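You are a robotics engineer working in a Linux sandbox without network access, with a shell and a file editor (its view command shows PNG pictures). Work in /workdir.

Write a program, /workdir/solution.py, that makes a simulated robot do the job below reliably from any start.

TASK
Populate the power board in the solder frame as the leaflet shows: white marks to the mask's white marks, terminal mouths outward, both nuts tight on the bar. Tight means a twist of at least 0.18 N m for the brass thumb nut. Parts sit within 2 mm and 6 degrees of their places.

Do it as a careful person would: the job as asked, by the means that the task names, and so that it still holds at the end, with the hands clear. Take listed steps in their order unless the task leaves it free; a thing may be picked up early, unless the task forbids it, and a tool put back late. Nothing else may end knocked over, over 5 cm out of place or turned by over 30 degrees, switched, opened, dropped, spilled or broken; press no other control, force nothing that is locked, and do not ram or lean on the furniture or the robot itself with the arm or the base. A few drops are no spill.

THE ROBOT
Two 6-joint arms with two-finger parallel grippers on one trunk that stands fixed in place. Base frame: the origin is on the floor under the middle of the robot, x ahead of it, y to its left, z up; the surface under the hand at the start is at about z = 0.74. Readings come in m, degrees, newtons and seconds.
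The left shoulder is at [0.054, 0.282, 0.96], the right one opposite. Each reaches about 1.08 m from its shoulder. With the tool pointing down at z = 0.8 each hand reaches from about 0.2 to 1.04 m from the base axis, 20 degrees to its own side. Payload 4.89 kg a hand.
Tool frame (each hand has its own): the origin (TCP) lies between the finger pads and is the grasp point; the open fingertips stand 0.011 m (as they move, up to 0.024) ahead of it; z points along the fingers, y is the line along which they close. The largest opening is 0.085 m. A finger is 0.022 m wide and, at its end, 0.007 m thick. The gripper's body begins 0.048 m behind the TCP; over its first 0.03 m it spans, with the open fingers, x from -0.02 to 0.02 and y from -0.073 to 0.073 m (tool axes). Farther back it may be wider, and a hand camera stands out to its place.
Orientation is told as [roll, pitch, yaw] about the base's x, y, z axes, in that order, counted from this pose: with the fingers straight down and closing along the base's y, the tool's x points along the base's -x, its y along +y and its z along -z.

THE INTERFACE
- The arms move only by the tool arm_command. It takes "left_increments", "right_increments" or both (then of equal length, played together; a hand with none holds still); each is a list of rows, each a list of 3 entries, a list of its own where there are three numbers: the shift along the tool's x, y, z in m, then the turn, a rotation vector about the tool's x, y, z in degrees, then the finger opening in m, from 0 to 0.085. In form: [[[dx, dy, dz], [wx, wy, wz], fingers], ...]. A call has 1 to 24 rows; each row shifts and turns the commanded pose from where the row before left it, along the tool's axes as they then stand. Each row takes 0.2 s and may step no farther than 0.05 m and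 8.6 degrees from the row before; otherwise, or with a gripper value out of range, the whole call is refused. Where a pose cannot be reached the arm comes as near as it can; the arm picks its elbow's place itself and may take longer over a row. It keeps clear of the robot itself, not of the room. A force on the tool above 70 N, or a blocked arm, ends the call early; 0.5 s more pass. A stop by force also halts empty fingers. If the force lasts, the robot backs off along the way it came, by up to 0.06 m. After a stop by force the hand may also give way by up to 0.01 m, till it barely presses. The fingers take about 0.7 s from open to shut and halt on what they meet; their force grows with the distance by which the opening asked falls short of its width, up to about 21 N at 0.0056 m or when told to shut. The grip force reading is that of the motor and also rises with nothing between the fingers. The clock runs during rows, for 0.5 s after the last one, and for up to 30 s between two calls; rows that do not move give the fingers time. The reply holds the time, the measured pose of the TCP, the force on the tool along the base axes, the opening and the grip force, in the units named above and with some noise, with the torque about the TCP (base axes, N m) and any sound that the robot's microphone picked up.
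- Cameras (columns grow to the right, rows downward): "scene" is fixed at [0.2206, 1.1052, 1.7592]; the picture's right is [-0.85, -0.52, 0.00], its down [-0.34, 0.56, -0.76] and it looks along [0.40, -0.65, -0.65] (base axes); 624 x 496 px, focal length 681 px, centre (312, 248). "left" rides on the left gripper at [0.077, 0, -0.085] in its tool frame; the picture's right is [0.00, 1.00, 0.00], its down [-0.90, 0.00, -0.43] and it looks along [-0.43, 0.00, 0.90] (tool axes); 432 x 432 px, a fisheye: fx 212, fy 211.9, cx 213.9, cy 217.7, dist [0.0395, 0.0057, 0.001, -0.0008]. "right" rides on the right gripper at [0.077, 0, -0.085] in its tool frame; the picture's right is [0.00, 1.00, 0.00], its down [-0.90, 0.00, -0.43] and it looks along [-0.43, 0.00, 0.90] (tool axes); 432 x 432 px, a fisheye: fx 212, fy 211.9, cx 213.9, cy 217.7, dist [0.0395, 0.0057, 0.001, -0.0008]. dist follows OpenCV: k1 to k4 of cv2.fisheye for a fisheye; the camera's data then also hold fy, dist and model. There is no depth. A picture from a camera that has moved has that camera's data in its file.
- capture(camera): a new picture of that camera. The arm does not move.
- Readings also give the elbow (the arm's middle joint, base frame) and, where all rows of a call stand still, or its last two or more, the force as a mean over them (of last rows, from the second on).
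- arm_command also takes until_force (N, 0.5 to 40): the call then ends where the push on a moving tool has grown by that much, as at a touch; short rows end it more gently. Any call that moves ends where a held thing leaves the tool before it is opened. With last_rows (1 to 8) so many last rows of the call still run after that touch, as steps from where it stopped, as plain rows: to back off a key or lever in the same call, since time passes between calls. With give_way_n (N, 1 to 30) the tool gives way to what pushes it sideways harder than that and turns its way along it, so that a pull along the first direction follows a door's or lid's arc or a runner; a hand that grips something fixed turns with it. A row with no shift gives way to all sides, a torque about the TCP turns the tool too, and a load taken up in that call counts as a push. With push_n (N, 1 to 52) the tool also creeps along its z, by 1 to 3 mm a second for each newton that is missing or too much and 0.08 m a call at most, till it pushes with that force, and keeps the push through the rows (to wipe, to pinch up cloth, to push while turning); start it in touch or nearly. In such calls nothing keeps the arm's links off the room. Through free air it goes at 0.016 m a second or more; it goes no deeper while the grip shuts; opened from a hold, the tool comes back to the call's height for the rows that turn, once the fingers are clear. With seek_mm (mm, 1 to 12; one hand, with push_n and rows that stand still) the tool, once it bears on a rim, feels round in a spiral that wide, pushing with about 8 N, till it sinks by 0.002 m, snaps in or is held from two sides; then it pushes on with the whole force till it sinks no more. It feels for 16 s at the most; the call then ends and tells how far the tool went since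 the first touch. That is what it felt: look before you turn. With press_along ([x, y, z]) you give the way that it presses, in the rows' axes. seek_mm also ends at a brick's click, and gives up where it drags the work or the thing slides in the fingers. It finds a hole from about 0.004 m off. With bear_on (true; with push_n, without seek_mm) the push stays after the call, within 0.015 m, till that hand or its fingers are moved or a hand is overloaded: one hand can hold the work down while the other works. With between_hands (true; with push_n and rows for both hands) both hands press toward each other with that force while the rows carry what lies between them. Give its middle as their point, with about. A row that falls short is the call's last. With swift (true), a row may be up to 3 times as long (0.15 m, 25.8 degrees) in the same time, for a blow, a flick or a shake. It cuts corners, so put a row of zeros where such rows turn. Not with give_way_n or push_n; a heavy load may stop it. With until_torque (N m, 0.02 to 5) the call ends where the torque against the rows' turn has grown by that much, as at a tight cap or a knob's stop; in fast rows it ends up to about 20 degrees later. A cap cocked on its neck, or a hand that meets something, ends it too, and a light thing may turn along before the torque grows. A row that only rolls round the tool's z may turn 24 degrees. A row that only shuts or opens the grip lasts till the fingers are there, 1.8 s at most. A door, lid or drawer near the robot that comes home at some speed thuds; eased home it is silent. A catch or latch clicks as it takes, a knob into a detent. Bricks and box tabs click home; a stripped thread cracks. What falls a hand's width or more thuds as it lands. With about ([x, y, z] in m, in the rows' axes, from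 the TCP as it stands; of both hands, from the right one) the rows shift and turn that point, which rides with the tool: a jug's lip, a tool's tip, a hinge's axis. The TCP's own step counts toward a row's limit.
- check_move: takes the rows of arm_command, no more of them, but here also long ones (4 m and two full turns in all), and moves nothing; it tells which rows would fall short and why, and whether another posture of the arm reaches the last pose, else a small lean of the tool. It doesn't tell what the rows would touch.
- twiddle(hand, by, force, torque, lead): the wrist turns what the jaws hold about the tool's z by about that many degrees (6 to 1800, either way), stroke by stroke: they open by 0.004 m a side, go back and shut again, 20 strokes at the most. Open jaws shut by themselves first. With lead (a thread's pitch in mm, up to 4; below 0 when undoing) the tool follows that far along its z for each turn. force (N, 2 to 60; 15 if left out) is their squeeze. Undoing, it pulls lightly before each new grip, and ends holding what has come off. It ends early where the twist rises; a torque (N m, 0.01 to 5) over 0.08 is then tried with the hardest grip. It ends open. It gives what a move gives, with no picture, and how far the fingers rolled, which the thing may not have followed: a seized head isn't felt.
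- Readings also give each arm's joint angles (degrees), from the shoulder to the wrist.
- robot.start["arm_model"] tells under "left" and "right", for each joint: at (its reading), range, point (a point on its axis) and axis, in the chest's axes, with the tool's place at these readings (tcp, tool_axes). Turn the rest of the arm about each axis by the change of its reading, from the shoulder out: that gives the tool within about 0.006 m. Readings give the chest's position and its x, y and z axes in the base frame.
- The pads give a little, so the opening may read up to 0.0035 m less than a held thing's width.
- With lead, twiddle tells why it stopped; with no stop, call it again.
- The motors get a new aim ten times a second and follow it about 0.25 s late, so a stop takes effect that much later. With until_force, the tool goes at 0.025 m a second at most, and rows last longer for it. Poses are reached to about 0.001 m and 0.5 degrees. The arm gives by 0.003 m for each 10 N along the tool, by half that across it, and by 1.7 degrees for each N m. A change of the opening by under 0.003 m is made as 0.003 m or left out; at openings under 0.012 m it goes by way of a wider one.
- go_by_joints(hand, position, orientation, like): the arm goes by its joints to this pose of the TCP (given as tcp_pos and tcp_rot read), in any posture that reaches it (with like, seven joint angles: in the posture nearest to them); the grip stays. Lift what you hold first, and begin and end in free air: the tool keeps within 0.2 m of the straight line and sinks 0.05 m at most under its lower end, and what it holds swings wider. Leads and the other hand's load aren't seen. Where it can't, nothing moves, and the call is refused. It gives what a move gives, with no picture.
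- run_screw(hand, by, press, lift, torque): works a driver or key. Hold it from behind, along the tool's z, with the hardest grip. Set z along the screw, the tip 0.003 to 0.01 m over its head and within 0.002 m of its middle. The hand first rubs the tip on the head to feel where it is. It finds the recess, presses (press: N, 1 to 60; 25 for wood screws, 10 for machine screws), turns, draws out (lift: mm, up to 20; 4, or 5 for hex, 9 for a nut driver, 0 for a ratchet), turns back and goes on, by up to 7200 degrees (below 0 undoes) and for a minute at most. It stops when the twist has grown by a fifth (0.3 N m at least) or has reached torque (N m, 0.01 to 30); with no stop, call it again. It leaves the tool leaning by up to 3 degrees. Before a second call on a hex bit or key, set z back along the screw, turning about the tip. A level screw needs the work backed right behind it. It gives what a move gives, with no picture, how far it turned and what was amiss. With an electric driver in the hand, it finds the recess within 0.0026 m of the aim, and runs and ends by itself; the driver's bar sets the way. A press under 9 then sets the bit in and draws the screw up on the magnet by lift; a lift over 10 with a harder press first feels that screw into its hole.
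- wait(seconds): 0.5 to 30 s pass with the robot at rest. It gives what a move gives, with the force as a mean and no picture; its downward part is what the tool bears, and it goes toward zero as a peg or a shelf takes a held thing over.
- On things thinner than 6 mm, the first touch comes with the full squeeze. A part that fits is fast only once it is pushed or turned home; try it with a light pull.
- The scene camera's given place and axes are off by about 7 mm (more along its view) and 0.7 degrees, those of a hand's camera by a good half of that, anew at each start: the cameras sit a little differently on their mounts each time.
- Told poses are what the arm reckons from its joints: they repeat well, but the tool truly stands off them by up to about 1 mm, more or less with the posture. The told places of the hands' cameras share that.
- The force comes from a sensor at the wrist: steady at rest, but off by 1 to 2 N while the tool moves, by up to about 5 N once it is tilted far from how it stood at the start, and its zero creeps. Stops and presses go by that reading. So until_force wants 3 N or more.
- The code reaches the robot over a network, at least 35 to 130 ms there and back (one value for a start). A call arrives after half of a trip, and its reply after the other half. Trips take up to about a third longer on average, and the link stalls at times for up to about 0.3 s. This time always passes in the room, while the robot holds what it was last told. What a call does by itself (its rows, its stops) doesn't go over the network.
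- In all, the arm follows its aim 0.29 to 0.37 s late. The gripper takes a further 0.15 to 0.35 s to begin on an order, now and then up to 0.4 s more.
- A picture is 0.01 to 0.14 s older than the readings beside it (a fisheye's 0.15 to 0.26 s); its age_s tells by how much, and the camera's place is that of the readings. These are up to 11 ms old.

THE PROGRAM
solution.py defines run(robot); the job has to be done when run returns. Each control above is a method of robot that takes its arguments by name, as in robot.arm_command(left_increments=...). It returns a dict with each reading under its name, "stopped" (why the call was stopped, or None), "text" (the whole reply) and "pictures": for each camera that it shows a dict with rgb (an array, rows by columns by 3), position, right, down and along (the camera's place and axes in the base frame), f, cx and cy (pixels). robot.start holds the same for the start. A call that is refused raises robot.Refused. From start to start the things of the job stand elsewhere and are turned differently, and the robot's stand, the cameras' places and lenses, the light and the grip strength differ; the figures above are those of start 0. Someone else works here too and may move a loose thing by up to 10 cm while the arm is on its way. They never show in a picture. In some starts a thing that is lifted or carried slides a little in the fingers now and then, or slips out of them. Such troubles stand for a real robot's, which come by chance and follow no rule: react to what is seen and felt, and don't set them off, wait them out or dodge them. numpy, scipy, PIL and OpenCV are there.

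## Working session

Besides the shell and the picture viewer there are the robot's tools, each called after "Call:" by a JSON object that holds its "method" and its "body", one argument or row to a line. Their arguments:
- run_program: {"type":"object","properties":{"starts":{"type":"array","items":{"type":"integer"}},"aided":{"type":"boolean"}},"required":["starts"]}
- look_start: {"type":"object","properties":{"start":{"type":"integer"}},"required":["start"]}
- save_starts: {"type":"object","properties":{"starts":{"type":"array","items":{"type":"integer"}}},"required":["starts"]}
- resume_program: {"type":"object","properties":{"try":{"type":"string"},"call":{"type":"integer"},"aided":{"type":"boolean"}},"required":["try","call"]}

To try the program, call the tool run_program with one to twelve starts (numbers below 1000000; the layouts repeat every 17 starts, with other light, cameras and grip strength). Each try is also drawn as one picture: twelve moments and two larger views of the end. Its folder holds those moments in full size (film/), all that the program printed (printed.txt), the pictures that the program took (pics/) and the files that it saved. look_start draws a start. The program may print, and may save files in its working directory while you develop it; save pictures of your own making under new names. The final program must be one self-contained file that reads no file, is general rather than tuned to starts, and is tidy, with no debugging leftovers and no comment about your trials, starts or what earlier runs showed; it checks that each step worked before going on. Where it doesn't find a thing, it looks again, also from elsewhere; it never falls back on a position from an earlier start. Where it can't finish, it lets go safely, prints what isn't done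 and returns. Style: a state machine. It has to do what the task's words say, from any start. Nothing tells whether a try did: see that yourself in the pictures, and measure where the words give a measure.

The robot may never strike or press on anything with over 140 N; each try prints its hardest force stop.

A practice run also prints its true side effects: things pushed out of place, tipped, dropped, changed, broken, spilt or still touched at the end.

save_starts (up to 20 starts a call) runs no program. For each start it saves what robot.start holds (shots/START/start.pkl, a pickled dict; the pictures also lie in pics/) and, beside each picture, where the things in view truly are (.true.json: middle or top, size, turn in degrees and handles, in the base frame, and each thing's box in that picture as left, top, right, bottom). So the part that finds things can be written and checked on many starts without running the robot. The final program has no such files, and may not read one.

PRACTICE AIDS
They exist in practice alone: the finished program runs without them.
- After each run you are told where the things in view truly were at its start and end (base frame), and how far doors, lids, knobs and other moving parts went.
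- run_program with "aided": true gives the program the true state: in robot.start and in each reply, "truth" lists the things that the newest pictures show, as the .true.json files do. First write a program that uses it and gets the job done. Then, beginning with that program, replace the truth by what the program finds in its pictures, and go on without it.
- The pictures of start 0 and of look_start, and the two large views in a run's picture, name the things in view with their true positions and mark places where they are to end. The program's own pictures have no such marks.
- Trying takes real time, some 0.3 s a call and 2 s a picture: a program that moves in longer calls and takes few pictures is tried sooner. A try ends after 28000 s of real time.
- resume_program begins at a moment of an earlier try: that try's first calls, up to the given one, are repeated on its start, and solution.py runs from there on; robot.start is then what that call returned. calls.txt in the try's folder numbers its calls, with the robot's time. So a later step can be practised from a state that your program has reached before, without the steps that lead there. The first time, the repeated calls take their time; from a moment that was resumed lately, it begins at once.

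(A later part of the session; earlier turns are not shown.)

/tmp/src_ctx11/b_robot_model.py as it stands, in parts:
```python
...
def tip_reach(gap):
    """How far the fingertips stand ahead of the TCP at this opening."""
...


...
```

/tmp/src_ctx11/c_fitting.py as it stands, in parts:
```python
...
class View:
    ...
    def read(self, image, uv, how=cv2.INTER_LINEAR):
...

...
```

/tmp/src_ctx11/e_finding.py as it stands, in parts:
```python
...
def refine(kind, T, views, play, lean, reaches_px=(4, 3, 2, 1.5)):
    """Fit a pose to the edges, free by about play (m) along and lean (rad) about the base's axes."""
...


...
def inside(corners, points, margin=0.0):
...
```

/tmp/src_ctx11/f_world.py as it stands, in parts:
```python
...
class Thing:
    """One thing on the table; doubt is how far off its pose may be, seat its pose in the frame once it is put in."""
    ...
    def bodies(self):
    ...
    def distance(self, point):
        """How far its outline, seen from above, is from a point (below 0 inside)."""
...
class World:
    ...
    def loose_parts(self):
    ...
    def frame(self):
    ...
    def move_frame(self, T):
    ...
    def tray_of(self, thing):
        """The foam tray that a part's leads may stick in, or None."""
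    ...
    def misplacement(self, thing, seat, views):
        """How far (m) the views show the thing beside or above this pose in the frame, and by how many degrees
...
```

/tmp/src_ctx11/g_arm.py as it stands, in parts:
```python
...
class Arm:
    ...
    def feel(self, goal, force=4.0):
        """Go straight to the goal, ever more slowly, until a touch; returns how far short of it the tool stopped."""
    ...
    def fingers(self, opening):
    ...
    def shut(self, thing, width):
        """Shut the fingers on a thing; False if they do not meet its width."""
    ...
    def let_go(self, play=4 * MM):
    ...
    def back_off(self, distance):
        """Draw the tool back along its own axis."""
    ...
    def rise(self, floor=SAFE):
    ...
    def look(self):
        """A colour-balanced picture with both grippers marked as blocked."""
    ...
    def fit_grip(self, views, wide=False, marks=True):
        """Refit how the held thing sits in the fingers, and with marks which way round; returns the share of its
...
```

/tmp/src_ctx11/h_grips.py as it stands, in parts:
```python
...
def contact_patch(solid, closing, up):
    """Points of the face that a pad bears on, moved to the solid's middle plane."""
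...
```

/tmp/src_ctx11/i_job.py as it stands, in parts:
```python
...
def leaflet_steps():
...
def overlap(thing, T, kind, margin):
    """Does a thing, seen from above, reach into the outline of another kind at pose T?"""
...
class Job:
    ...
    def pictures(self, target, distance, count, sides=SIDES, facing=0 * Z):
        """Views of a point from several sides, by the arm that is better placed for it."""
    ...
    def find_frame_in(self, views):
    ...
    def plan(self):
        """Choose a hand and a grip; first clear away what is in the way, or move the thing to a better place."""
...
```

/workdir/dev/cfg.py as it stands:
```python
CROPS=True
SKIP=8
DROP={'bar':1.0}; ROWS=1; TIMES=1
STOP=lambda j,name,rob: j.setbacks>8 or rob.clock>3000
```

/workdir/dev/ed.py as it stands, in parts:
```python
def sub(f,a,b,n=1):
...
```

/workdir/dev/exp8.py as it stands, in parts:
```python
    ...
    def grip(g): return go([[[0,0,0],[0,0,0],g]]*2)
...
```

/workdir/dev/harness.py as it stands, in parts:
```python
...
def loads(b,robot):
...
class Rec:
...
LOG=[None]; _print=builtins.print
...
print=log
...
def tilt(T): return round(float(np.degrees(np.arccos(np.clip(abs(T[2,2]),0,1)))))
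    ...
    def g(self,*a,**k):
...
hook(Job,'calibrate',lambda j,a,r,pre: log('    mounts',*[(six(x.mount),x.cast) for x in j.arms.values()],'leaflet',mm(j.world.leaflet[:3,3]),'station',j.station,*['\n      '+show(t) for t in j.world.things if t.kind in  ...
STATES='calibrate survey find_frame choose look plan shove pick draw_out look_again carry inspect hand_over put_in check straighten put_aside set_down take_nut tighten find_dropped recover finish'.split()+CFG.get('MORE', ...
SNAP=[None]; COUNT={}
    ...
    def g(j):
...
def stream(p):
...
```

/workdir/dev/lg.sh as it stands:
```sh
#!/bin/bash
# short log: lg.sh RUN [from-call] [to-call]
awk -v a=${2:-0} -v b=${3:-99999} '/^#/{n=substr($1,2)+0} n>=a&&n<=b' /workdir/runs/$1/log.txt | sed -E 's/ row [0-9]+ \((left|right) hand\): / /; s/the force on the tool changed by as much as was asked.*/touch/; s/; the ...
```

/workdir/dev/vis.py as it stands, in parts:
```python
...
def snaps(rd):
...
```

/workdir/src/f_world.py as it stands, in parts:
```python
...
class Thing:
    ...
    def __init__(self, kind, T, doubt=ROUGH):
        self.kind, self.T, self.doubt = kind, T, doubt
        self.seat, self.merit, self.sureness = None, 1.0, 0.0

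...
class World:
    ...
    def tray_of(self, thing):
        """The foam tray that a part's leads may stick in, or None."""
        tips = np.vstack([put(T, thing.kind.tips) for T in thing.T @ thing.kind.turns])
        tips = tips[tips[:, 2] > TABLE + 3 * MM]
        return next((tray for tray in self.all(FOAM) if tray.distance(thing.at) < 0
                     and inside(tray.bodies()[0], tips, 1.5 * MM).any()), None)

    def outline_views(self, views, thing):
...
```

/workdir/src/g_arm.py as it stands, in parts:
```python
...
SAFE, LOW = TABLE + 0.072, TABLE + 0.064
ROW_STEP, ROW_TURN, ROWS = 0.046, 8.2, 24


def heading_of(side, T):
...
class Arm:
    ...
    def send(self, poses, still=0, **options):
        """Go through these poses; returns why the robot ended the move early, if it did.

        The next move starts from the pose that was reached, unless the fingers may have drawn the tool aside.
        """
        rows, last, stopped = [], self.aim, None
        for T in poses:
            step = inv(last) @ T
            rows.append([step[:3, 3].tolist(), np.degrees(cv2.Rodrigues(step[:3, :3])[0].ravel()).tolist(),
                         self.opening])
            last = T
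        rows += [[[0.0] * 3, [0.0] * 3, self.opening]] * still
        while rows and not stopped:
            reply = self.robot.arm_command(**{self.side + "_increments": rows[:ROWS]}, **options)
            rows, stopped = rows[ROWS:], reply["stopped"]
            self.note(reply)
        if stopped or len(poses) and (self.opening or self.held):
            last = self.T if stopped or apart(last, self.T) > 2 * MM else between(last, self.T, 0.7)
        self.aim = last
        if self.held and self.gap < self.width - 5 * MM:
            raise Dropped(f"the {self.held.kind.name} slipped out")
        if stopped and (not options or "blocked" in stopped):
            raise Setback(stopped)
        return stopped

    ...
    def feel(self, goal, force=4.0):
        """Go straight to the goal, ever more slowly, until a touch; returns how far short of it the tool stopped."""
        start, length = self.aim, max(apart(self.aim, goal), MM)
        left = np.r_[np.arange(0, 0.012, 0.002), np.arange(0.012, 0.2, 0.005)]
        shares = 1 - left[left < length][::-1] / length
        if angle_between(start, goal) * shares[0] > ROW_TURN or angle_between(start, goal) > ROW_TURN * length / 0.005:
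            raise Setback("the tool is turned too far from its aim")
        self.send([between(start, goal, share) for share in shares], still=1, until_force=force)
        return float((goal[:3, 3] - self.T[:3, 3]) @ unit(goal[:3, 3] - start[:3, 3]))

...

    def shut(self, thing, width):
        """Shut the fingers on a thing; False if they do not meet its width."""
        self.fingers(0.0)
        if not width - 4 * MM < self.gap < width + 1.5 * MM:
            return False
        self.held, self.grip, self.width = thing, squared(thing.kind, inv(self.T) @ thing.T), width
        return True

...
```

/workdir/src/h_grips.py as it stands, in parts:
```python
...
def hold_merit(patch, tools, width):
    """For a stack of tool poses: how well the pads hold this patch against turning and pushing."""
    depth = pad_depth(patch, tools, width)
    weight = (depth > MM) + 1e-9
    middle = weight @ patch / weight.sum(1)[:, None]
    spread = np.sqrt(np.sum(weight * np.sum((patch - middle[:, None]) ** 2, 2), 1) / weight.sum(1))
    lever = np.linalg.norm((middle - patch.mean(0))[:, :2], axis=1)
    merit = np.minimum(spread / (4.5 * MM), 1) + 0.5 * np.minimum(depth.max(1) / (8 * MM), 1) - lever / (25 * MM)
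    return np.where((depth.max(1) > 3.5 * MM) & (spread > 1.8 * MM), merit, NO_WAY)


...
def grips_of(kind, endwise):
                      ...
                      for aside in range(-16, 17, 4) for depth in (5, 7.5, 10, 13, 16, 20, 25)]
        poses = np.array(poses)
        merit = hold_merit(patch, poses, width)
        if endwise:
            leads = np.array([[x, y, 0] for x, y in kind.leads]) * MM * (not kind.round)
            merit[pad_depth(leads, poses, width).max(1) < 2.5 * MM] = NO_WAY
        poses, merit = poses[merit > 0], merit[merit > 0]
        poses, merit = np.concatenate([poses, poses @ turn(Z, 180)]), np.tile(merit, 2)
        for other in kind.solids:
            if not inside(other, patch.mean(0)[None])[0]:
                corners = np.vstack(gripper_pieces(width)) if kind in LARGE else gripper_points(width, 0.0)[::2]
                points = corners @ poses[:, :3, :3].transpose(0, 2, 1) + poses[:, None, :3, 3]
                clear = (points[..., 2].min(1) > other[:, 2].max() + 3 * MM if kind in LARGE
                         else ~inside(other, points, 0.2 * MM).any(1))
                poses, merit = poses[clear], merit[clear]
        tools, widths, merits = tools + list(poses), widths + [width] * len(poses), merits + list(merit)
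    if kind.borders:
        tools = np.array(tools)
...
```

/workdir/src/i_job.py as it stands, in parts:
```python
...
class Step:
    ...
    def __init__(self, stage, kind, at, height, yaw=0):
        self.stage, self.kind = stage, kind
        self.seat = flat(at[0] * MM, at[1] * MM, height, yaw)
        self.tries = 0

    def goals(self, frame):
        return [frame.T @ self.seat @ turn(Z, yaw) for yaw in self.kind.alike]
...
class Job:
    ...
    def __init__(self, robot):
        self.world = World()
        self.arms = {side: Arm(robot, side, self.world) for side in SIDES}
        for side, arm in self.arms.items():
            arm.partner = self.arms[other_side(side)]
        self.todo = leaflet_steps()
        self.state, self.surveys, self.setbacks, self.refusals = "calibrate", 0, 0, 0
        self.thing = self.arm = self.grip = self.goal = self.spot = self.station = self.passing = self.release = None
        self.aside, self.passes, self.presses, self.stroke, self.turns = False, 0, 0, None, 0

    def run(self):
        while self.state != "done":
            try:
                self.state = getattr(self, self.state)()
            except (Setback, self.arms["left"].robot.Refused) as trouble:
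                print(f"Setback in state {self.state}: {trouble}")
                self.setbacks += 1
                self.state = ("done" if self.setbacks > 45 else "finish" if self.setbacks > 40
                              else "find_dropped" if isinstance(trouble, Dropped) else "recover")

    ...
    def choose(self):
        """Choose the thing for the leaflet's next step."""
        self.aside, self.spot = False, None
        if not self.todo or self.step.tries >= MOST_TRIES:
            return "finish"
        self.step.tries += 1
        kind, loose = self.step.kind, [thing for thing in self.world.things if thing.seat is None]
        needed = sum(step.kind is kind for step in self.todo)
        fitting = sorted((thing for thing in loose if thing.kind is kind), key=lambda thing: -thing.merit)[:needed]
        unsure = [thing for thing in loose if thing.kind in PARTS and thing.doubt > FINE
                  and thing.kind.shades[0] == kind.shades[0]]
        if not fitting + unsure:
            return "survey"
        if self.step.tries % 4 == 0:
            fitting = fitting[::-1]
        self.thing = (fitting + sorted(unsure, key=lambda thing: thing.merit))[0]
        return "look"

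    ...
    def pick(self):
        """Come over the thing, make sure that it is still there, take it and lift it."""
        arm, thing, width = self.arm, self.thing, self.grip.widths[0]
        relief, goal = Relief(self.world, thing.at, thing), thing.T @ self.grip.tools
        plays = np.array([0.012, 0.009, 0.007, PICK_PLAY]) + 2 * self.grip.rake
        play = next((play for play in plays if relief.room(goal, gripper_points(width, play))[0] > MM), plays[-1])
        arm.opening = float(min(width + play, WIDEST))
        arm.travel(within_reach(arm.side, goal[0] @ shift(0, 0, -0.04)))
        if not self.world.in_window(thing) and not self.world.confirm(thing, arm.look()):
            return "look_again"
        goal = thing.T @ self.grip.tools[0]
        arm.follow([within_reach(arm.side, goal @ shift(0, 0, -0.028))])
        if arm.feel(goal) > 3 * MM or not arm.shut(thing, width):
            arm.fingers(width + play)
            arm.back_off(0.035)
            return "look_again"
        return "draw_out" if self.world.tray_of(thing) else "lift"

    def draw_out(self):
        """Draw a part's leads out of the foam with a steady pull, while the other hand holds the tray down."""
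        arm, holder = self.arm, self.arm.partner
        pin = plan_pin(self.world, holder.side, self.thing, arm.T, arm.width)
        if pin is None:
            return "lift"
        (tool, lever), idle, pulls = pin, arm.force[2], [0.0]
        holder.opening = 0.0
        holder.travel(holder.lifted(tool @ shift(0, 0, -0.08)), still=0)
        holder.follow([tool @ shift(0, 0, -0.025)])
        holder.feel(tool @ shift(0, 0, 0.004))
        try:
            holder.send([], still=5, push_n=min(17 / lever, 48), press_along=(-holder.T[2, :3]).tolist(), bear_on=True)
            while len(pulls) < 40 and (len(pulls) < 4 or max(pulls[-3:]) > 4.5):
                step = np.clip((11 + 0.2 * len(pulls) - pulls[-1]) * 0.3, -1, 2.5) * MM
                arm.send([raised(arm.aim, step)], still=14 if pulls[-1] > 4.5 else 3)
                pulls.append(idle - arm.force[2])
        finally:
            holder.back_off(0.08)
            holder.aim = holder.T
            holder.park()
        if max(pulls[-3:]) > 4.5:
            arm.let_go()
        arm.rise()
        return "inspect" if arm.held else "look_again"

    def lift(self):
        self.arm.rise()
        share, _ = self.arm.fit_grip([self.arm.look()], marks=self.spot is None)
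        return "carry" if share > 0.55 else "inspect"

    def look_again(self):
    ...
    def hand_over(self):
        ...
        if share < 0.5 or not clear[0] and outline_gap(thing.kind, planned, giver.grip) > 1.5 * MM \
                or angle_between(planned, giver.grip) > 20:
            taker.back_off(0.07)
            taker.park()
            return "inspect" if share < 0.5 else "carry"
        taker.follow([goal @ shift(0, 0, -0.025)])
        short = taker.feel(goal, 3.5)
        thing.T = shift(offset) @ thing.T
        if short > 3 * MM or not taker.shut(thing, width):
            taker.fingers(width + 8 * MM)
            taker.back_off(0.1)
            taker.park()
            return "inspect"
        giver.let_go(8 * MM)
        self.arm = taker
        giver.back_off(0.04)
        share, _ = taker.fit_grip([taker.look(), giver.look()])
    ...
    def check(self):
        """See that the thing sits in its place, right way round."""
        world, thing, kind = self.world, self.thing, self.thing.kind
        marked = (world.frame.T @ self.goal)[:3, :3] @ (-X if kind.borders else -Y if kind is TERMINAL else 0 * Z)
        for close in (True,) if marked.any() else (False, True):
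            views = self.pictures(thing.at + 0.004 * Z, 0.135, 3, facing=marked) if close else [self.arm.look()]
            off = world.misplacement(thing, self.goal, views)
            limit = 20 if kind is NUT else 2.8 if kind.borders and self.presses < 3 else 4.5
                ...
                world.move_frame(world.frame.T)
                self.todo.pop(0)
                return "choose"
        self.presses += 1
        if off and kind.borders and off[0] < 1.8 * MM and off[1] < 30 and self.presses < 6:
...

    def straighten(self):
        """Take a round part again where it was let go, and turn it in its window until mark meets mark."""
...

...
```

View /workdir/v/a.png

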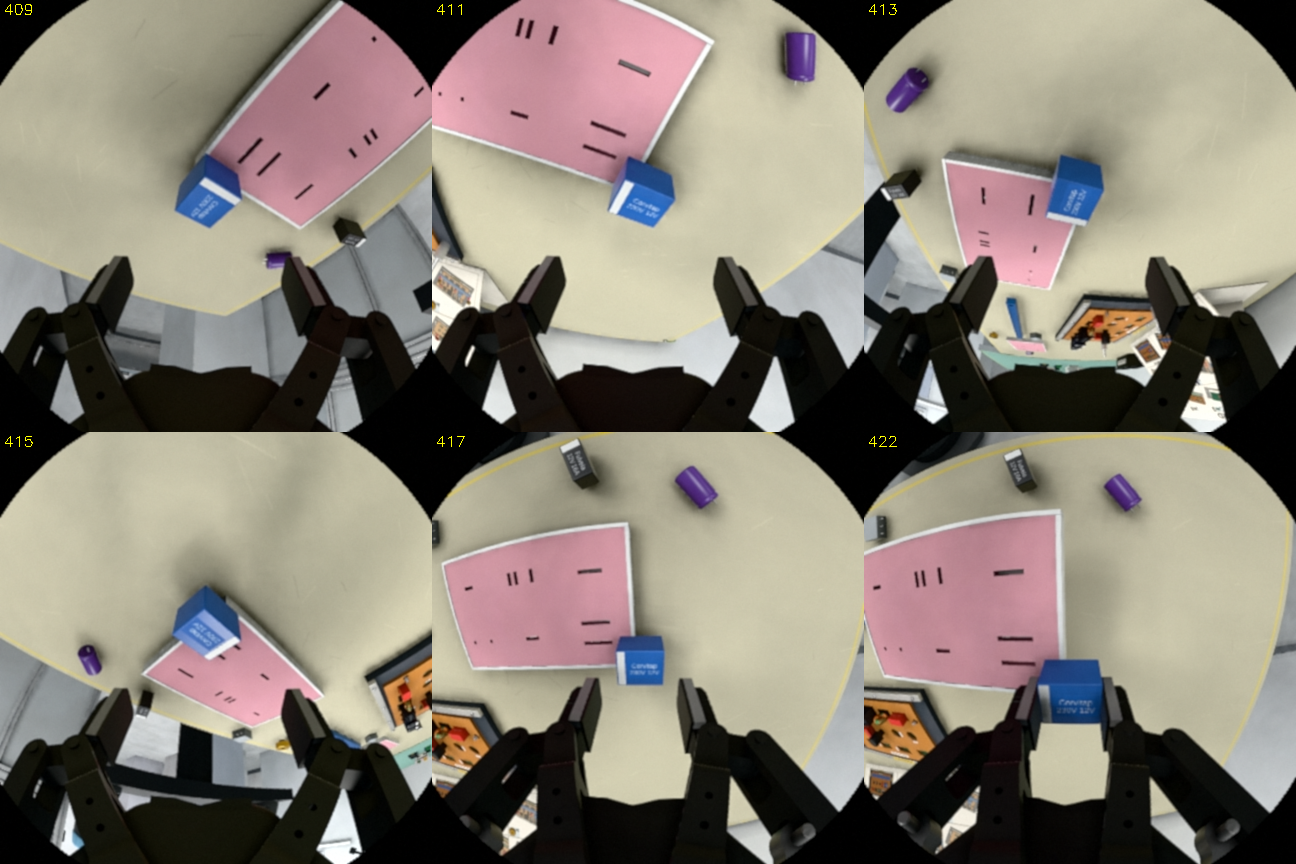

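```bash
cd /workdir && cat /tmp/t11.py; python3 /tmp/t11.py 2>&1 | cut -c1-260 | tail -40; cat /tmp/t14.py
```

```text
exec(open('/workdir/dev/harness.py').read()); LOG[0]=io.StringIO()
import glob,re
for lp in sorted(glob.glob('/workdir/runs/0*/log.txt')):
    L=open(lp).read().split('\n'); rd=lp.split('/')[-2]
    for i,l in enumerate(L):
        if 'slipped out' in l and 'Setback' in l and 'INJECTED' not in L[i-1]:
            m=re.match(r'#(\d+)',L[i+1]); 
            if not m: _print(rd,l); continue
            n=int(m.group(1)); calls={k:(name,kw,r) for k,name,kw,r in stream(f'/workdir/runs/{rd}/calls.pkl') if n-12<k<n+9}
            name,kw,r=calls[n]; side=[k[:-11] for k in kw if k.endswith('_increments')][0]
            T=tool_pose(r[side+'_tcp_pos'],r[side+'_tcp_rot'])
            grips=[(k,c[2][side+'_finger_gap'],c[2][side+'_grip_force'],c[2]['clock']) for k,c in calls.items() if k<=n and side+'_finger_gap' in c[2]]
            t0=[g for g in grips if g[2]>10]
            tr=[]
            for x in L[i+1:i+80]:
                if 'TRUE now' in x: tr.append(x[13:])
                if re.match(r'#\d+ t\d+ (LOOK|CHOOSE|SURVEY)',x): break
            _print(rd,l[17:],'#',n,mm(T[:3,3]).round(),'z',T[:3,2].round(2),'y',T[:3,1].round(2),'gap',r[side+'_finger_gap'],'F',t0 and t0[-1][1:3],'held %.1fs'%(r['clock']-t0[0][3]) if t0 else '',(r['stopped'] or '')[11:17],'\n       ',tr)
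021_start0 find_frame: the bar slipped out # 769 [798. 163. 882.] z [-0.03  0.28 -0.96] y [0.97 0.24 0.04] gap 0.0 F (0.0, 17.6) held 14.9s row 3  
        []
021_start4 put_aside: the large capacitor slipped out # 142 [933. 235. 844.] z [ 0.2  -0.16 -0.97] y [-0.77  0.59 -0.26] gap 0.0 F (0.0, 16.3) held 3.9s row 4  
        []
023_start4 put_in: the board slipped out # 65 [936. 148. 845.] z [ 0.17 -0.   -0.99] y [0. 1. 0.] gap 0.023 F (0.0338, 20.9) held 5.5s row 12 
        []
035_start18 put_in: the bar slipped out # 922 [799. 166. 811.] z [-0.01 -0.   -1.  ] y [ 1.    0.09 -0.01] gap 0.0 F (0.0, 20.1) held 11.4s row 10 
        ['bare power board [842. 170. 765.] -85.0 0', 'blue hold-down bar [799. 166. 780.] -85.0 0']
035_start19 lift: the mask slipped out # 86 [ 971. -277.  854.] z [ 0.16 -0.3  -0.94] y [0.89 0.46 0.  ] gap 0.0 F (0.0, 23.0) held 1.9s row 7  
        ['brown placement mask [ 975. -288.  757.] 117.0 0']
035_start23 lift: the transformer slipped out # 551 [754. 590. 858.] z [ 0.02 -0.   -1.  ] y [-0.6  -0.8  -0.01] gap 0.0224 F (0.0328, 32.7) held 1.6s row 7  
        ['blue transformer [755. 590. 756.] -127.0 0']
035_start25 put_in: the nut slipped out # 1294 [674. 254. 839.] z [-0. -0. -1.] y [-0.2   0.98 -0.  ] gap 0.0 F (0.0, 29.1) held 4.2s row 5  
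        []
038_start42 lift: the bar slipped out # 64 [703.  50. 844.] z [-0.01 -0.   -1.  ] y [-0.99  0.15  0.01] gap 0.0 F (0.0, 20.4) held 1.5s row 5  
        ['blue hold-down bar [703.  51. 747.] -98.0 0']
038_start43 lift: the bar slipped out # 85 [723. 120. 835.] z [-0.01  0.01 -1.  ] y [ 1.   -0.   -0.01] gap 0.0 F (0.0, 32.8) held 1.4s row 5  
        ['blue hold-down bar [723. 121. 747.] -90.0 0']
041_start51 hand_over: the film capacitor slipped out # 335 [699. -64. 842.] z [-0.04  0.32 -0.95] y [-0.66  0.71  0.27] gap 0.0 F (0.0, 23.1) held 4.4s row 6  
        ['red film capacitor [-29. 773.   6.] 1.0 90', 'red film capacitor [939.  19. 759.] -90.0 0']
041_start53 hand_over: the terminal slipped out # 551 [730.  77. 848.] z [-0.   -0.44 -0.9 ] y [-0.47  0.79 -0.39] gap 0.0 F (0.0, 24.8) held 6.2s row 13 
        ['grey terminal block [604. 192.   7.] -152.0 90', 'grey terminal block [ 802. -209.  747.] -80.0 90']
041_start55 lift: the bar slipped out # 945 [851. 149. 847.] z [-0.05  0.01 -1.  ] y [ 1.   -0.01 -0.05] gap 0.0 F (0.0, 19.2) held 1.5s row 5  
        ['blue hold-down bar [816. 151. 766.] -93.0 180']
041_start62 hand_over: the film capacitor slipped out # 310 [688. -97. 844.] z [ 0.01  0.45 -0.89] y [0.6  0.71 0.37] gap 0.0 F (0.0, 17.3) held 5.4s row 12 
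        ['red film capacitor [746. -69. 757.] 69.0 90', 'red film capacitor [768. 157. 746.] 163.0 90']
041_start62 lift: the bar slipped out # 1098 [711. 149. 846.] z [-0.    0.01 -1.  ] y [ 1.  0. -0.] gap 0.0 F (0.0, 15.1) held 1.5s row 6  
        ['blue hold-down bar [712. 157. 747.] -94.0 0']
041_start62 lift: the bar slipped out # 1139 [719. 156. 846.] z [-0.15  0.02 -0.99] y [ 0.98 -0.12 -0.15] gap 0.0 F (0.0, 17.1) held 1.6s row 6  
        ['blue hold-down bar [681. 159. 747.] -95.0 180']
exec(open('/workdir/dev/harness.py').read()); LOG[0]=io.StringIO()
import glob,re
rows=[]
for lp in sorted(glob.glob('/workdir/runs/0[2-4]*/log.txt')):
    rd=lp.split('/')[-2]
    if rd[:3] not in('021','023','034','035','041','038'): continue
    txt=open(lp).read().split('\n')
    nat=[int(re.match(r'#(\d+)',txt[i+1]).group(1)) for i,l in enumerate(txt) if 'slipped out' in l and 'Setback' in l and 'INJECTED' not in txt[i-1]]
    try: S=[(k,s,b) for k,s,b in stream(f'/workdir/runs/{rd}/snaps.pkl')]
    except Exception as e: continue
    for i,(k,s,b) in enumerate(S[:-1]):
        if s!='pick' or S[i+1][1]=='look_again': continue
        try: j=loads(b,None)
        except Exception as e: continue
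        kind=j.thing.kind; g=j.grip.tools[0]; w=j.grip.widths[0]
        if kind is BAR and rd<'038': g=shift(0,0,-.005)@g
        y=g[:3,1]; closing,solid=max(kind.faces+kind.ends,key=lambda f:abs(f[0]@y))
        up=Y if closing[2] else Z
        try: patch=contact_patch(solid,closing,up)
        except Exception: continue
        d=float((tip_reach(w)-put(inv(g),patch)[:,2])[abs(put(inv(g),patch)[:,0])<.011].max())
        nxt=[q for q,st,_ in S[i+1:] if st in('check','look','choose','take_nut')]
        slip=any(k<n<=(nxt[0] if nxt else 1e9) for n in nat)
        rows.append((kind.name,d*1000,slip,rd,k))
from collections import defaultdict
D=defaultdict(list)
for r in rows: D[r[0]].append(r)
for k,v in D.items():
    d=np.array([r[1] for r in v]); _print(k,len(v),np.percentile(d,[0,10,25,50,75,90,100]).round(),'slips at',[(round(r[1],1),r[3],r[4]) for r in v if r[2]])
d=np.array([r[1] for r in rows]); s=np.array([r[2] for r in rows])
for a,b in((0,6),(6,8.5),(8.5,11),(11,14),(14,18),(18,40)): m=(d>=a)&(d<b); _print(a,b,m.sum(),s[m].sum())
```

```bash
cd /workdir && cat > /tmp/a4.py <<'EOF'
import re,glob,collections,numpy as np
D=collections.defaultdict(list)
for p in glob.glob('/workdir/runs/03[45]*/log.txt')+glob.glob('/workdir/runs/041*/log.txt'):
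    kind=None
    for l in open(p):
        m=re.match(r'#\d+ t\d+ (\w+) (.*)',l)
        if m: kind=(m.group(2).replace(' (aside)',''),m.group(1))
        m=re.search(r'shut True gap ([\d.]+) width ([\d.]+)',l)
        if m: D[kind[0],float(m.group(2))].append(float(m.group(1))-float(m.group(2)))
for k,v in sorted(D.items()): print(k,len(v),np.percentile(v,[0,10,50,90,100]).round(1))
EOF
python3 /tmp/a4.py; sed -n 150,200p src/d_kinds.py; cat dev/ed.py
```

```text
('bar', 16.0) 30 [-0.2 -0.1  0.   0.1  0.3]
('board', 20.0) 10 [-0.1 -0.1  0.   0.1  0.1]
('board', 34.0) 9 [-0.1 -0.   0.   0.   0. ]
('choke', 10.0) 25 [-0.8 -0.8 -0.4 -0.4 -0.3]
('choke', 26.0) 3 [-0.2 -0.2 -0.1 -0.   0. ]
('film capacitor', 12.0) 20 [0.  0.  0.1 0.5 0.8]
('film capacitor', 26.5) 2 [-0.1 -0.1 -0.1 -0.1 -0.1]
('film capacitor', 27.0) 62 [-0.4 -0.3 -0.1  0.3  0.5]
('large capacitor', 25.0) 99 [-0.6 -0.2 -0.2 -0.1  0.3]
('large capacitor', 39.5) 2 [0.9 0.9 0.9 1.  1. ]
('mask', 20.0) 22 [-0.5 -0.5 -0.4  0.   0.1]
('nut', 26.0) 35 [-0.8 -0.8 -0.5  0.   0.1]
('purple capacitor', 18.0) 92 [-0.5 -0.4  0.   0.   0.2]
('purple capacitor', 31.5) 6 [0.9 0.9 0.9 1.1 1.1]
('relay', 14.0) 19 [-0.1 -0.1  0.1  0.4  0.5]
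('relay', 29.0) 24 [-0.3 -0.2 -0.2  0.3  0.3]
('terminal', 15.0) 11 [-0.2 -0.1  0.2  0.5  0.6]
('terminal', 24.0) 52 [-0.1  0.   0.   0.3  0.5]
('transformer', 28.0) 2 [0.1 0.1 0.1 0.1 0.1]
('transformer', 33.0) 21 [-0.4 -0.3 -0.2  0.2  0.3]


def can_part(name, colour, diameter, height, pitch):
    r, h = diameter / 2, height / 2
    body, leads = drum(r, -h, h, 48), [(-pitch, 0), (pitch, 0)]
    cues = [Stripe(r, np.linspace(6.5 - h, h - 2.5, 9), 30), Stripe(0.78 * r, [h], 42, True), lead_cue(leads, -h)]
    borders = [Border(around(180.0 + 30 * s) * r + (6 - h) * Z, around(180.0 + 30 * s) * r + (h - 2) * Z,
                      around(180.0 + 120 * s), around(180.0 + 30 * s)) for s in (1, -1)]
    borders.append(Border((-0.58 * r, -0.6 * r, h), (-0.58 * r, 0.6 * r, h), X, Z))
    return Kind(name, colour, [body], [Body(drum(r - 0.15, 0.1 - h, h - 0.1, 48))], cues, Stripe.TURNS, BOX_RESTS[:2],
                [(angle, body) for angle in range(0, 180, 15)], leads, borders, pale="white black")


def choke_part():
    base = slab(26, 17, -15.25, -6.25)
    ring = np.vstack([around(np.arange(0, 360, 12))[:, [0, 2, 1]] * (7.8 + 4.7 * np.cos(a)) + [0, 4.7 * np.sin(a), 2.75]
                      for a in np.radians(np.arange(-90, 91, 30))])
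    disc = drum(12.5, -5, 5)[:, [0, 2, 1]] + [0, 0, 2.75]
    rests = [np.eye(4), turn(X, 102), turn(X, -102), turn(Y, 90), turn(Y, -90)]
    return Kind("choke", "black coil", [base, disc], [Body(base), Body(ring)], turns=HALF_TURNS[:1],
                rests=rests, faces=[(0, base), (90, disc)], leads=block((-8, 8), (-5, 5), [0])[:, :2],
                pale="orange green", alike=(0, 180))


def terminal_part():
    poles = np.array([-7.5, 0, 7.5])
    cues = [Cue(block(poles, (-1.6, 1.6), [11]), np.vstack([block(poles, (-4.8, 4.8), [11]),
                block((-3.75, 3.75), (-2.6, 2.6), [11])]), Z, 0.25, "shade")]
    cues += [Cue(block(poles, [7.5 * side], (-4, 8)), block(poles, [7.5 * side], (2, 3.5)), side * Y, -0.5 * side, "shade")
             for side in (1, -1)]
    return box_part("terminal", "grey", (24, 15, 22), [(x, 2.5) for x in poles], cues,
                    [turn(Y, a) @ T for a in (0, 90) for T in HALF_TURNS])


def nut_part():
    head = drum(13, -5, 5)
    cues = [Cue(drum(4.6, z, z, 4), [[0, 0, z]], np.sign(z) * Z, 1.0, "brass") for z in (5, -11)]
    return Kind("nut", "brass", [head, drum(6, -11, -5)], [Body(drum(12.8, -5, 5))], cues, HALF_TURNS[::2],
                [turn(X, angle) for angle in (0, 180, 90, 55)], [(angle, head) for angle in range(0, 180, 30)],
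                alike=range(0, 360, 30))


BIG = can_part("large capacitor", "black", 25, 35, 5)
PURPLE = can_part("purple capacitor", "purple", 18, 27, 3.75)
CHOKE, TERMINAL, NUT = choke_part(), terminal_part(), nut_part()
RELAY = box_part("relay", "black", (29, 14, 22), block((-10.6, 4, 10.5), (-3.8, 3.8), [0])[:, :2],
                 [band_cue(29, 14, 11)], pale="white")
TRANSFORMER = box_part("transformer", "blue", (33, 28, 27), [(-10, -10), (-10, 10), (7, -10), (7, 10)],
                       [band_cue(33, 28, 13.5)], [turn(X, a) @ T for a in (0, 90) for T in HALF_TURNS], pale="white")
FILM = box_part("film capacitor", "red", (27, 12, 22), [(-11, 0), (11, 0)],
                [Cue(block(range(-8, 9, 2), [6 * s], (1.5, 2.8)), block(range(-8, 9, 2), [6 * s], (-1.5, -2.8)),
def sub(f,a,b,n=1):
    f='/workdir/src/'+[x for x in __import__('os').listdir('/workdir/src') if x.startswith(f+'_')][0]
    s=open(f).read(); assert s.count(a)>=1,(f,a); assert n==0 or s.count(a)==n,(f,a,s.count(a)); open(f,'w').write(s.replace(a,b))
```

```bash
cd /workdir && cat > /tmp/e1.py <<'EOF'
exec(open('/workdir/dev/ed.py').read())
# tray
sub('f','''        return next((tray for tray in self.all(FOAM) if tray.distance(thing.at) < 0
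                     and inside(tray.bodies()[0], tips, 1.5 * MM).any()), None)
''','''        return next((tray for tray in self.all(FOAM) if tray is thing.tray
                     or inside(tray.bodies()[0], tips, 1.5 * MM if tray.distance(thing.at) < 0 else -MM).any()), None)

    def carried_tray(self, view, point, step):
        """The tray that has come along with a part which was lifted from this point by this step, or None."""
        for tray in self.all(FOAM):
            if tray.distance(point) < 0.02:
                stayed, came = (refine(FOAM, T, [view], 3 * MM, lean, (8, 5, 3, 2, 1.5))[1]
                                for T, lean in ((tray.T, 0.02), (step @ tray.T, 0.06)))
                if came > max(stayed + 0.2, 0.45):
                    return tray
        return None
''')
sub('f','''        self.seat, self.merit, self.sureness = None, 1.0, 0.0''','''        self.seat, self.tray, self.merit, self.sureness = None, None, 1.0, 0.0''')
sub('i','''        self.arm.rise()
        share, _ = self.arm.fit_grip([self.arm.look()], marks=self.spot is None)
        return "carry" if share > 0.55 else "inspect"
''','''        """Lift the thing, and see that it has come up alone and how it sits in the fingers."""
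        arm, thing = self.arm, self.thing
        start, place = arm.T, thing.at
        arm.rise()
        view = arm.look()
        if thing.kind in PARTS and not thing.tray:
            thing.tray = self.world.carried_tray(view, place, arm.T @ inv(start))
            if thing.tray:
                arm.feel(start)
                arm.let_go()
                arm.rise()
                return "plan"
        share, _ = arm.fit_grip([view], marks=self.spot is None)
        return "carry" if share > 0.55 else "inspect"
''')
sub('i','''            arm.let_go()
        arm.rise()
        return "inspect" if arm.held else "look_again"''','''            arm.let_go()
        self.thing.tray = None
        arm.rise()
        return "inspect" if arm.held else "look_again"''')
# gentle
sub('g','''ROW_STEP, ROW_TURN, ROWS = 0.046, 8.2, 24
''','''ROW_STEP, ROW_TURN, ROWS = 0.046, 8.2, 24
GENTLE = 2.8 * MM
''')
sub('g','''        if self.held and self.gap < self.width - 5 * MM:
''','''        if self.held and (self.gap < max(self.width - 5 * MM, self.opening + 0.7 * MM) or "left the tool" in str(stopped)):
''')
sub('g','''    def shut(self, thing, width):
        """Shut the fingers on a thing; False if they do not meet its width."""
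        self.fingers(0.0)
        if not width - 4 * MM < self.gap < width + 1.5 * MM:
''','''    def shut(self, thing, width, gently=False):
        """Shut the fingers on a thing, gently if it is a small part; False if they do not meet its width."""
        self.fingers(width - GENTLE if gently and thing.kind in PARTS else 0.0)
        if not max(width - 4 * MM, self.opening + MM) < self.gap < width + 1.5 * MM:
''')
sub('i','''        if arm.feel(goal) > 3 * MM or not arm.shut(thing, width):
            arm.fingers(width + play)
            arm.back_off(0.035)
            return "look_again"
        return "draw_out" if self.world.tray_of(thing) else "lift"
''','''        stuck = self.world.tray_of(thing)
        if arm.feel(goal) > 3 * MM or not arm.shut(thing, width, gently=not stuck):
            arm.fingers(width + play)
            arm.back_off(0.035)
            return "look_again"
        return "draw_out" if stuck else "lift"
''')
sub('i','''not taker.shut(thing, width):''','''not taker.shut(thing, width, gently=True):''')
sub('g','''        """Go straight to the goal, ever more slowly, until a touch; returns how far short of it the tool stopped."""
''','''        """Go straight to the goal, ever more slowly and with a firm hold on any load, until a touch; returns how far
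        short of it the tool stopped."""
        self.opening *= not self.held
''')
# bar check
sub('i','''            if off and off[0] < (2.6 if kind in LARGE else 1.8) * MM and off[1] < limit \\
                    and (close or thing.sureness > 0.3):
''','''            room = (4.5 if kind is BAR else 2.6 if kind in LARGE else 1.8) * MM
            if off and off[0] < room and off[1] < limit and (close or thing.sureness > 0.3):
''')
# grips
sub('h','''    merit = np.minimum(spread / (4.5 * MM), 1) + 0.5 * np.minimum(depth.max(1) / (8 * MM), 1) - lever / (25 * MM)
''','''    deep = 0.5 * np.minimum(depth.max(1) / (8 * MM), 1) + 0.4 * (np.minimum(depth.max(1) / (11 * MM), 1) - 1)
    merit = np.minimum(spread / (4.5 * MM), 1) + deep - lever / (25 * MM)
''')
sub('h','''        for other in kind.solids:
            if not inside''','''        for other in kind.solids[:1] if kind is BAR else kind.solids:
            if not inside''')
EOF
python3 /tmp/e1.py; cat > /tmp/a5.py <<'EOF'
exec(open('/workdir/dev/harness.py').read()); LOG[0]=io.StringIO()
import sys,collections
def depth(kind,g,w):
    y=g[:3,1]; closing,solid=max(kind.faces+kind.ends,key=lambda f:abs(f[0]@y))
    p=put(inv(g),contact_patch(solid,closing,Y if closing[2] else Z))
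    return float((tip_reach(w)-p[:,2])[abs(p[:,0])<.011].max())*1000
for rd in sys.argv[1:]:
    S=list(stream(f'/workdir/runs/{rd}/snaps.pkl'))
    for i,(k,s,b) in enumerate(S[:-1]):
        if s=='plan' and S[i+1][1]=='pick':
            j=loads(b,None); o=loads(S[i+1][2],None)
            for t in j.world.things: t.tray=None
            j.use=lambda arm,j=j: setattr(j,'arm',arm)
            t0=time.time(); r=j.plan()
            _print(rd,k,j.thing.kind.name[:8],r,'old %s %.1f tilt %d spot %d'%(o.arm.side,depth(o.thing.kind,o.grip.tools[0],o.grip.widths[0]),tilt(o.thing.T@o.grip.tools[0]),o.spot is not None),
              r=='pick' and 'new %s %.1f tilt %d spot %d'%(j.arm.side,depth(j.thing.kind,j.grip.tools[0],j.grip.widths[0]),tilt(j.thing.T@j.grip.tools[0]),j.spot is not None),'%.1fs'%(time.time()-t0))
EOF
(python3 /tmp/a5.py 041_start58 > /tmp/o1 2>&1 & python3 /tmp/a5.py 041_start56 > /tmp/o2 2>&1; wait); cat /tmp/o1 /tmp/o2
```

```text
Traceback (most recent call last):
  File "/tmp/a5.py", line 14, in <module>
    t0=time.time(); r=j.plan()
                      ~~~~~~^^
  File "<string>", line 95, in g
  File "<string>", line 4, in <lambda>
AttributeError: 'NoneType' object has no attribute 'clock'
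Traceback (most recent call last):
  File "/tmp/a5.py", line 14, in <module>
    t0=time.time(); r=j.plan()
                      ~~~~~~^^
  File "<string>", line 95, in g
  File "<string>", line 4, in <lambda>
AttributeError: 'NoneType' object has no attribute 'clock'
```

```bash
cd /workdir && cat >> dev/harness.py <<'EOF'
Thing.tray=None
EOF
python3 - <<'EOF'
exec(open('/workdir/dev/ed.py').read())
sub('g','''        self.opening *= not self.held
''','''        self.opening = 0.0 if self.held else self.opening
''')
EOF
sed -i 's/j=loads(b,None); o=/j=loads(b,Rec(None,k,{0:(0,0,{})})); o=/' /tmp/a5.py; sed -i "s/^import sys,collections/import sys,collections; CFG.pop('STOP'); CFG.pop('SKIP')/" /tmp/a5.py
(python3 /tmp/a5.py 041_start58 > /tmp/o1 2>&1 & python3 /tmp/a5.py 041_start56 > /tmp/o2 2>&1; wait); cat /tmp/o1 /tmp/o2 | cut -c12-
```

```text
 57 board pick old left 9.3 tilt 10 spot 0 new left 24.5 tilt 10 spot 0 1.8s
 78 mask pick old right 15.5 tilt 10 spot 0 new right 15.5 tilt 10 spot 0 2.9s
 101 choke pick old right 12.5 tilt 7 spot 0 new right 12.5 tilt 7 spot 0 1.3s
 176 large ca pick old right 7.0 tilt 0 spot 0 new right 12.5 tilt 0 spot 0 3.7s
 241 large ca pick old right 9.5 tilt 1 spot 0 new right 9.5 tilt 1 spot 0 1.3s
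 298 film cap pick old right 9.5 tilt 2 spot 0 new right 9.5 tilt 2 spot 0 1.1s
 343 film cap pick old right 9.5 tilt 1 spot 0 new right 9.5 tilt 1 spot 0 0.5s
 386 transfor pick old left 15.5 tilt 1 spot 0 new left 15.5 tilt 1 spot 0 1.7s
 408 purple c pick old left 9.5 tilt 0 spot 0 new left 9.5 tilt 0 spot 0 2.1s
 459 purple c pick old right 15.5 tilt 1 spot 0 new right 15.5 tilt 1 spot 0 2.6s
 553 terminal pick old right 12.5 tilt 1 spot 0 new right 12.5 tilt 1 spot 0 1.1s
 597 terminal pick old left 12.5 tilt 1 spot 0 new left 12.5 tilt 1 spot 0 1.0s
 626 terminal pick old left 12.5 tilt 1 spot 0 new left 12.5 tilt 1 spot 0 1.4s
 667 relay pick old left 9.5 tilt 2 spot 0 new left 9.5 tilt 2 spot 0 2.6s
 691 relay pick old left 9.5 tilt 1 spot 0 new left 9.5 tilt 1 spot 0 1.7s
 711 bar pick old left 4.5 tilt 0 spot 0 new left 12.5 tilt 0 spot 0 2.2s
 744 bar pick old left 4.5 tilt 0 spot 0 new left 12.5 tilt 0 spot 0 1.9s
 767 nut pick old left 12.5 tilt 4 spot 0 new left 12.5 tilt 4 spot 0 6.7s
 869 nut pick old right 12.5 tilt 4 spot 0 new right 12.5 tilt 4 spot 0 5.7s
 58 board pick old left 19.5 tilt 20 spot 0 new left 19.5 tilt 20 spot 0 1.4s
 79 mask pick old right 24.5 tilt 19 spot 0 new right 19.5 tilt 19 spot 0 2.4s
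 102 choke pick old left 12.5 tilt 43 spot 1 new left 12.5 tilt 43 spot 1 3.8s
 124 choke pick old right 15.5 tilt 28 spot 0 new right 15.5 tilt 28 spot 0 1.1s
 147 large ca pick old left 9.5 tilt 44 spot 0 new left 9.5 tilt 44 spot 0 2.9s
 189 large ca pick old right 9.5 tilt 1 spot 0 new right 9.5 tilt 1 spot 0 0.8s
 244 film cap pick old right 9.5 tilt 2 spot 1 new right 9.5 tilt 2 spot 1 2.3s
 265 film cap pick old left 9.5 tilt 5 spot 0 new left 9.5 tilt 5 spot 0 0.6s
 313 film cap pick old right 9.5 tilt 0 spot 0 new right 9.5 tilt 0 spot 0 0.8s
 357 transfor pick old left 15.5 tilt 0 spot 0 new left 15.5 tilt 0 spot 0 1.9s
 380 purple c pick old left 9.5 tilt 0 spot 0 new left 9.5 tilt 0 spot 0 2.7s
 422 purple c pick old left 9.5 tilt 0 spot 0 new left 9.5 tilt 0 spot 0 1.9s
 477 terminal pick old left 22.2 tilt 15 spot 0 new left 22.2 tilt 15 spot 0 1.2s
 522 terminal pick old right 12.5 tilt 1 spot 0 new right 12.5 tilt 1 spot 0 0.8s
 565 relay pick old left 9.5 tilt 1 spot 0 new left 9.5 tilt 1 spot 0 1.5s
 594 relay pick old right 9.5 tilt 14 spot 0 new right 9.5 tilt 1 spot 0 0.9s
 616 bar pick old left 4.5 tilt 0 spot 0 new left 12.5 tilt 0 spot 0 1.9s
 639 bar pick old left 4.5 tilt 0 spot 0 new left 9.5 tilt 0 spot 0 1.6s
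 662 nut pick old left 12.5 tilt 4 spot 0 new left 12.5 tilt 4 spot 0 6.3s
 750 nut pick old right 12.5 tilt 1 spot 0 new right 12.5 tilt 1 spot 0 5.9s
```

```bash
cd /workdir && cat > /tmp/e2.py <<'EOF'
exec(open('/workdir/dev/ed.py').read())
sub('i','''        self.tries = 0

    def goals''','''        self.tries, self.thing = 0, None

    def goals''')
sub('i','''        self.todo = leaflet_steps()
''','''        self.todo, self.done, self.review_due = leaflet_steps(), [], False
''')
sub('i','''                self.setbacks += 1
                self.state = (''','''                self.setbacks, self.review_due = self.setbacks + 1, True
                self.state = (''')
sub('i','''        self.aside, self.spot = False, None
        if not self.todo or''','''        self.aside, self.spot = False, None
        if self.review_due:
            return "review"
        if not self.todo or''')
sub('i','''        arm.rise()
        self.presses += 1
        return "set_down" if self.presses > 3''','''        arm.rise()
        self.presses, self.review_due = self.presses + 1, True
        return "set_down" if self.presses > 3''')
sub('i','''                self.todo.pop(0)
                return "choose"
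''','''                self.step.thing = thing
                self.done.append(self.todo.pop(0))
                self.review_due |= bool(self.todo) and self.step.kind is BAR
                return "choose"
''')
sub('i','''    def straighten(self):''','''    def review(self):
        """After a mishap, and before the bar goes on: see that no part has been knocked out of its window."""
        world, self.review_due = self.world, False
        covers = world.all(BAR) + world.loose_parts()
        steps = [step for step in self.done if step.kind in PARTS and step.kind is not NUT
                 and not any(overlap(cover, step.thing.T, step.kind, 0.004) for cover in covers)]
        views = self.pictures(world.frame.at, 0.17, 4) if steps else []
        if steps and not self.find_frame_in(views):
            return "survey"
        for step in steps[::-1]:
            thing = step.thing
            for close in (False, True):
                off = world.misplacement(thing, thing.seat, self.pictures(thing.at, 0.135, 3) if close else views)
                world.move_frame(world.frame.T)
                if off and off[0] < 3 * MM:
                    break
            else:
                thing.seat, thing.doubt, step.tries = None, ROUGH, 0
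                self.done.remove(step)
                self.todo.insert(0, step)
        return "choose"

    def straighten(self):''')
EOF
python3 /tmp/e2.py; sed -i "s/^STATES='calibrate survey/STATES='calibrate review survey/" dev/harness.py
cat > dev/cfg.py <<'EOF'
CROPS=True
SKIP=8
RESUME=('041_start62',301,'pick')
def TWEAK(j,G):
    j.done=[]; j.review_due=False
    for s in j.todo: s.thing=None
    for s in G['leaflet_steps']()[:17-len(j.todo)]:
        s.thing=min((t for t in j.world.things if t.seat is not None and t.kind is s.kind),key=lambda t:G['apart'](t.seat,s.seat)); j.done.append(s)
    j.review_due=True
STOP=lambda j,name,rob: j.setbacks>8 or len(j.todo)<=8 and name=='look'
EOF
sh dev/lg.sh 041_start62 290 312 | cut -c1-120; python3 -c "
exec(open('/workdir/dev/base.py').read()); print(len(leaflet_steps()))"
```

```text
#293 t660 LOOK film
 identify red [614. -202.] film@[613. -203. 746.] z[-0.78 -0.63 -0.] x[-0.63 0.78 0.] m1.65 s1.3
 plan right tilt 4 w [27.] merit [1.32] spot None
#302 t681 PICK film
 confirm True [-1.1 0.1 -0.1]
 feel short -0.3
 shut True gap 27.1 width 27.0 F [0.1 0.3 -0.1]
 fit_grip right 1 share 0.80 move [-0.5 -0.2 -0.9] [0.4 2.8 -0.5] gap 27.1
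#309 t692 HAND_OVER film
 #310 right {} F[0.1, -1.2, 0.1] the held thing left the tool
Setback in state hand_over: the film slipped out
#310 t695 FIND_DROPPED film
 identify red [744. -68.] film@[744. -68. 757.] z[-0.93 0.36 0.] x[0.36 0.93 0.] m1.65 s1.7
 TRUE now red film [746. -69. 757.] 69.0 90
 TRUE now red film [768. 157. 746.] 163.0 90
17
```

```bash
cd /workdir && sed -i "s/'041_start62',301/'041_start62',302/" dev/cfg.py && cat dev/cfg.py | head -4; cat solution.py
```

```text
CROPS=True
SKIP=8
RESUME=('041_start62',302,'pick')
def TWEAK(j,G):
exec(open('/workdir/dev/harness.py').read())
```

Call:
{"method": "resume_program", "body": {
  "try": "041_start62",
  "call": 302,
  "aided": true
}}

```text
start 62: the program ran to its end; ended at 1365 s after 316 calls; force stops 0; side effects: none; picture: runs/042_start62/film.png
truly, at the start (base frame, m): solder frame middle [0.895, 0.186, 0.769], turned 87.0 degrees; blue transformer middle [0.771, 0.534, 0.763], turned 83.0 degrees; large black capacitor middle [0.633, 0.43, 0.752], turned 87.0 degrees; large black capacitor middle [0.65, 0.029, 0.753], turned 23.0 degrees; upright copper choke middle [0.666, -0.253, 0.753], turned 54.0 degrees; red film capacitor middle [0.614, -0.201, 0.746], turned -52.0 degrees; red film capacitor middle [0.768, 0.157, 0.746], turned 163.0 degrees; purple capacitor middle [0.729, -0.278, 0.749], turned -50.0 degrees; purple capacitor middle [0.654, 0.59, 0.749], turned -55.0 degrees; black relay middle [0.626, 0.512, 0.753], turned 13.0 degrees; black relay middle [0.863, -0.027, 0.753], turned 108.0 degrees; grey terminal block middle [0.622, 0.348, 0.747], turned -11.0 degrees; grey terminal block middle [0.754, 0.035, 0.747], turned -136.0 degrees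; bare power board middle [0.941, 0.547, 0.757], turned 8.0 degrees; brown placement mask middle [0.93, -0.272, 0.757], turned -123.0 degrees; blue hold-down bar middle [0.71, 0.15, 0.747], turned -90.0 degrees
truly, at the end (base frame, m): solder frame middle [0.895, 0.186, 0.769], turned 87.0 degrees; blue transformer middle [0.89, 0.115, 0.762], turned 86.0 degrees; large black capacitor middle [0.846, 0.108, 0.766], turned 177.0 degrees; large black capacitor middle [0.849, 0.145, 0.766], turned 176.0 degrees; upright copper choke middle [0.854, 0.231, 0.763], turned 87.0 degrees; red film capacitor middle [0.857, 0.268, 0.759], turned -94.0 degrees; red film capacitor middle [0.893, 0.156, 0.759], turned -4.0 degrees; purple capacitor middle [0.729, -0.278, 0.749], turned -50.0 degrees; purple capacitor middle [0.897, 0.224, 0.762], turned -92.0 degrees; black relay middle [0.863, -0.027, 0.753], turned 108.0 degrees; grey terminal block middle [0.754, 0.035, 0.747], turned -136.0 degrees; bare power board middle [0.895, 0.186, 0.765], turned 87.0 degrees; brown placement mask middle [0.895, 0.186, 0.77], turned 86.0 degrees; blue hold-down bar middle [0.71, 0.15, 0.747], turned -90.0 degrees; brass thumb nut middle [0.632, -0.019, 0.748], turned -115.0 degrees; brass thumb nut middle [0.632, 0.247, 0.748], turned 87.0 degrees
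left ['purple capacitor', 'terminal', 'terminal', 'relay', 'relay', 'bar', 'nut', 'nut'] setbacks 2 {'hand_over': 4, 'find_dropped': 2, 'look_again': 3, 'survey': 1, 'inspect': 1, 'put_aside': 1, 'straighten': 1} real 1178 cpu 154
```

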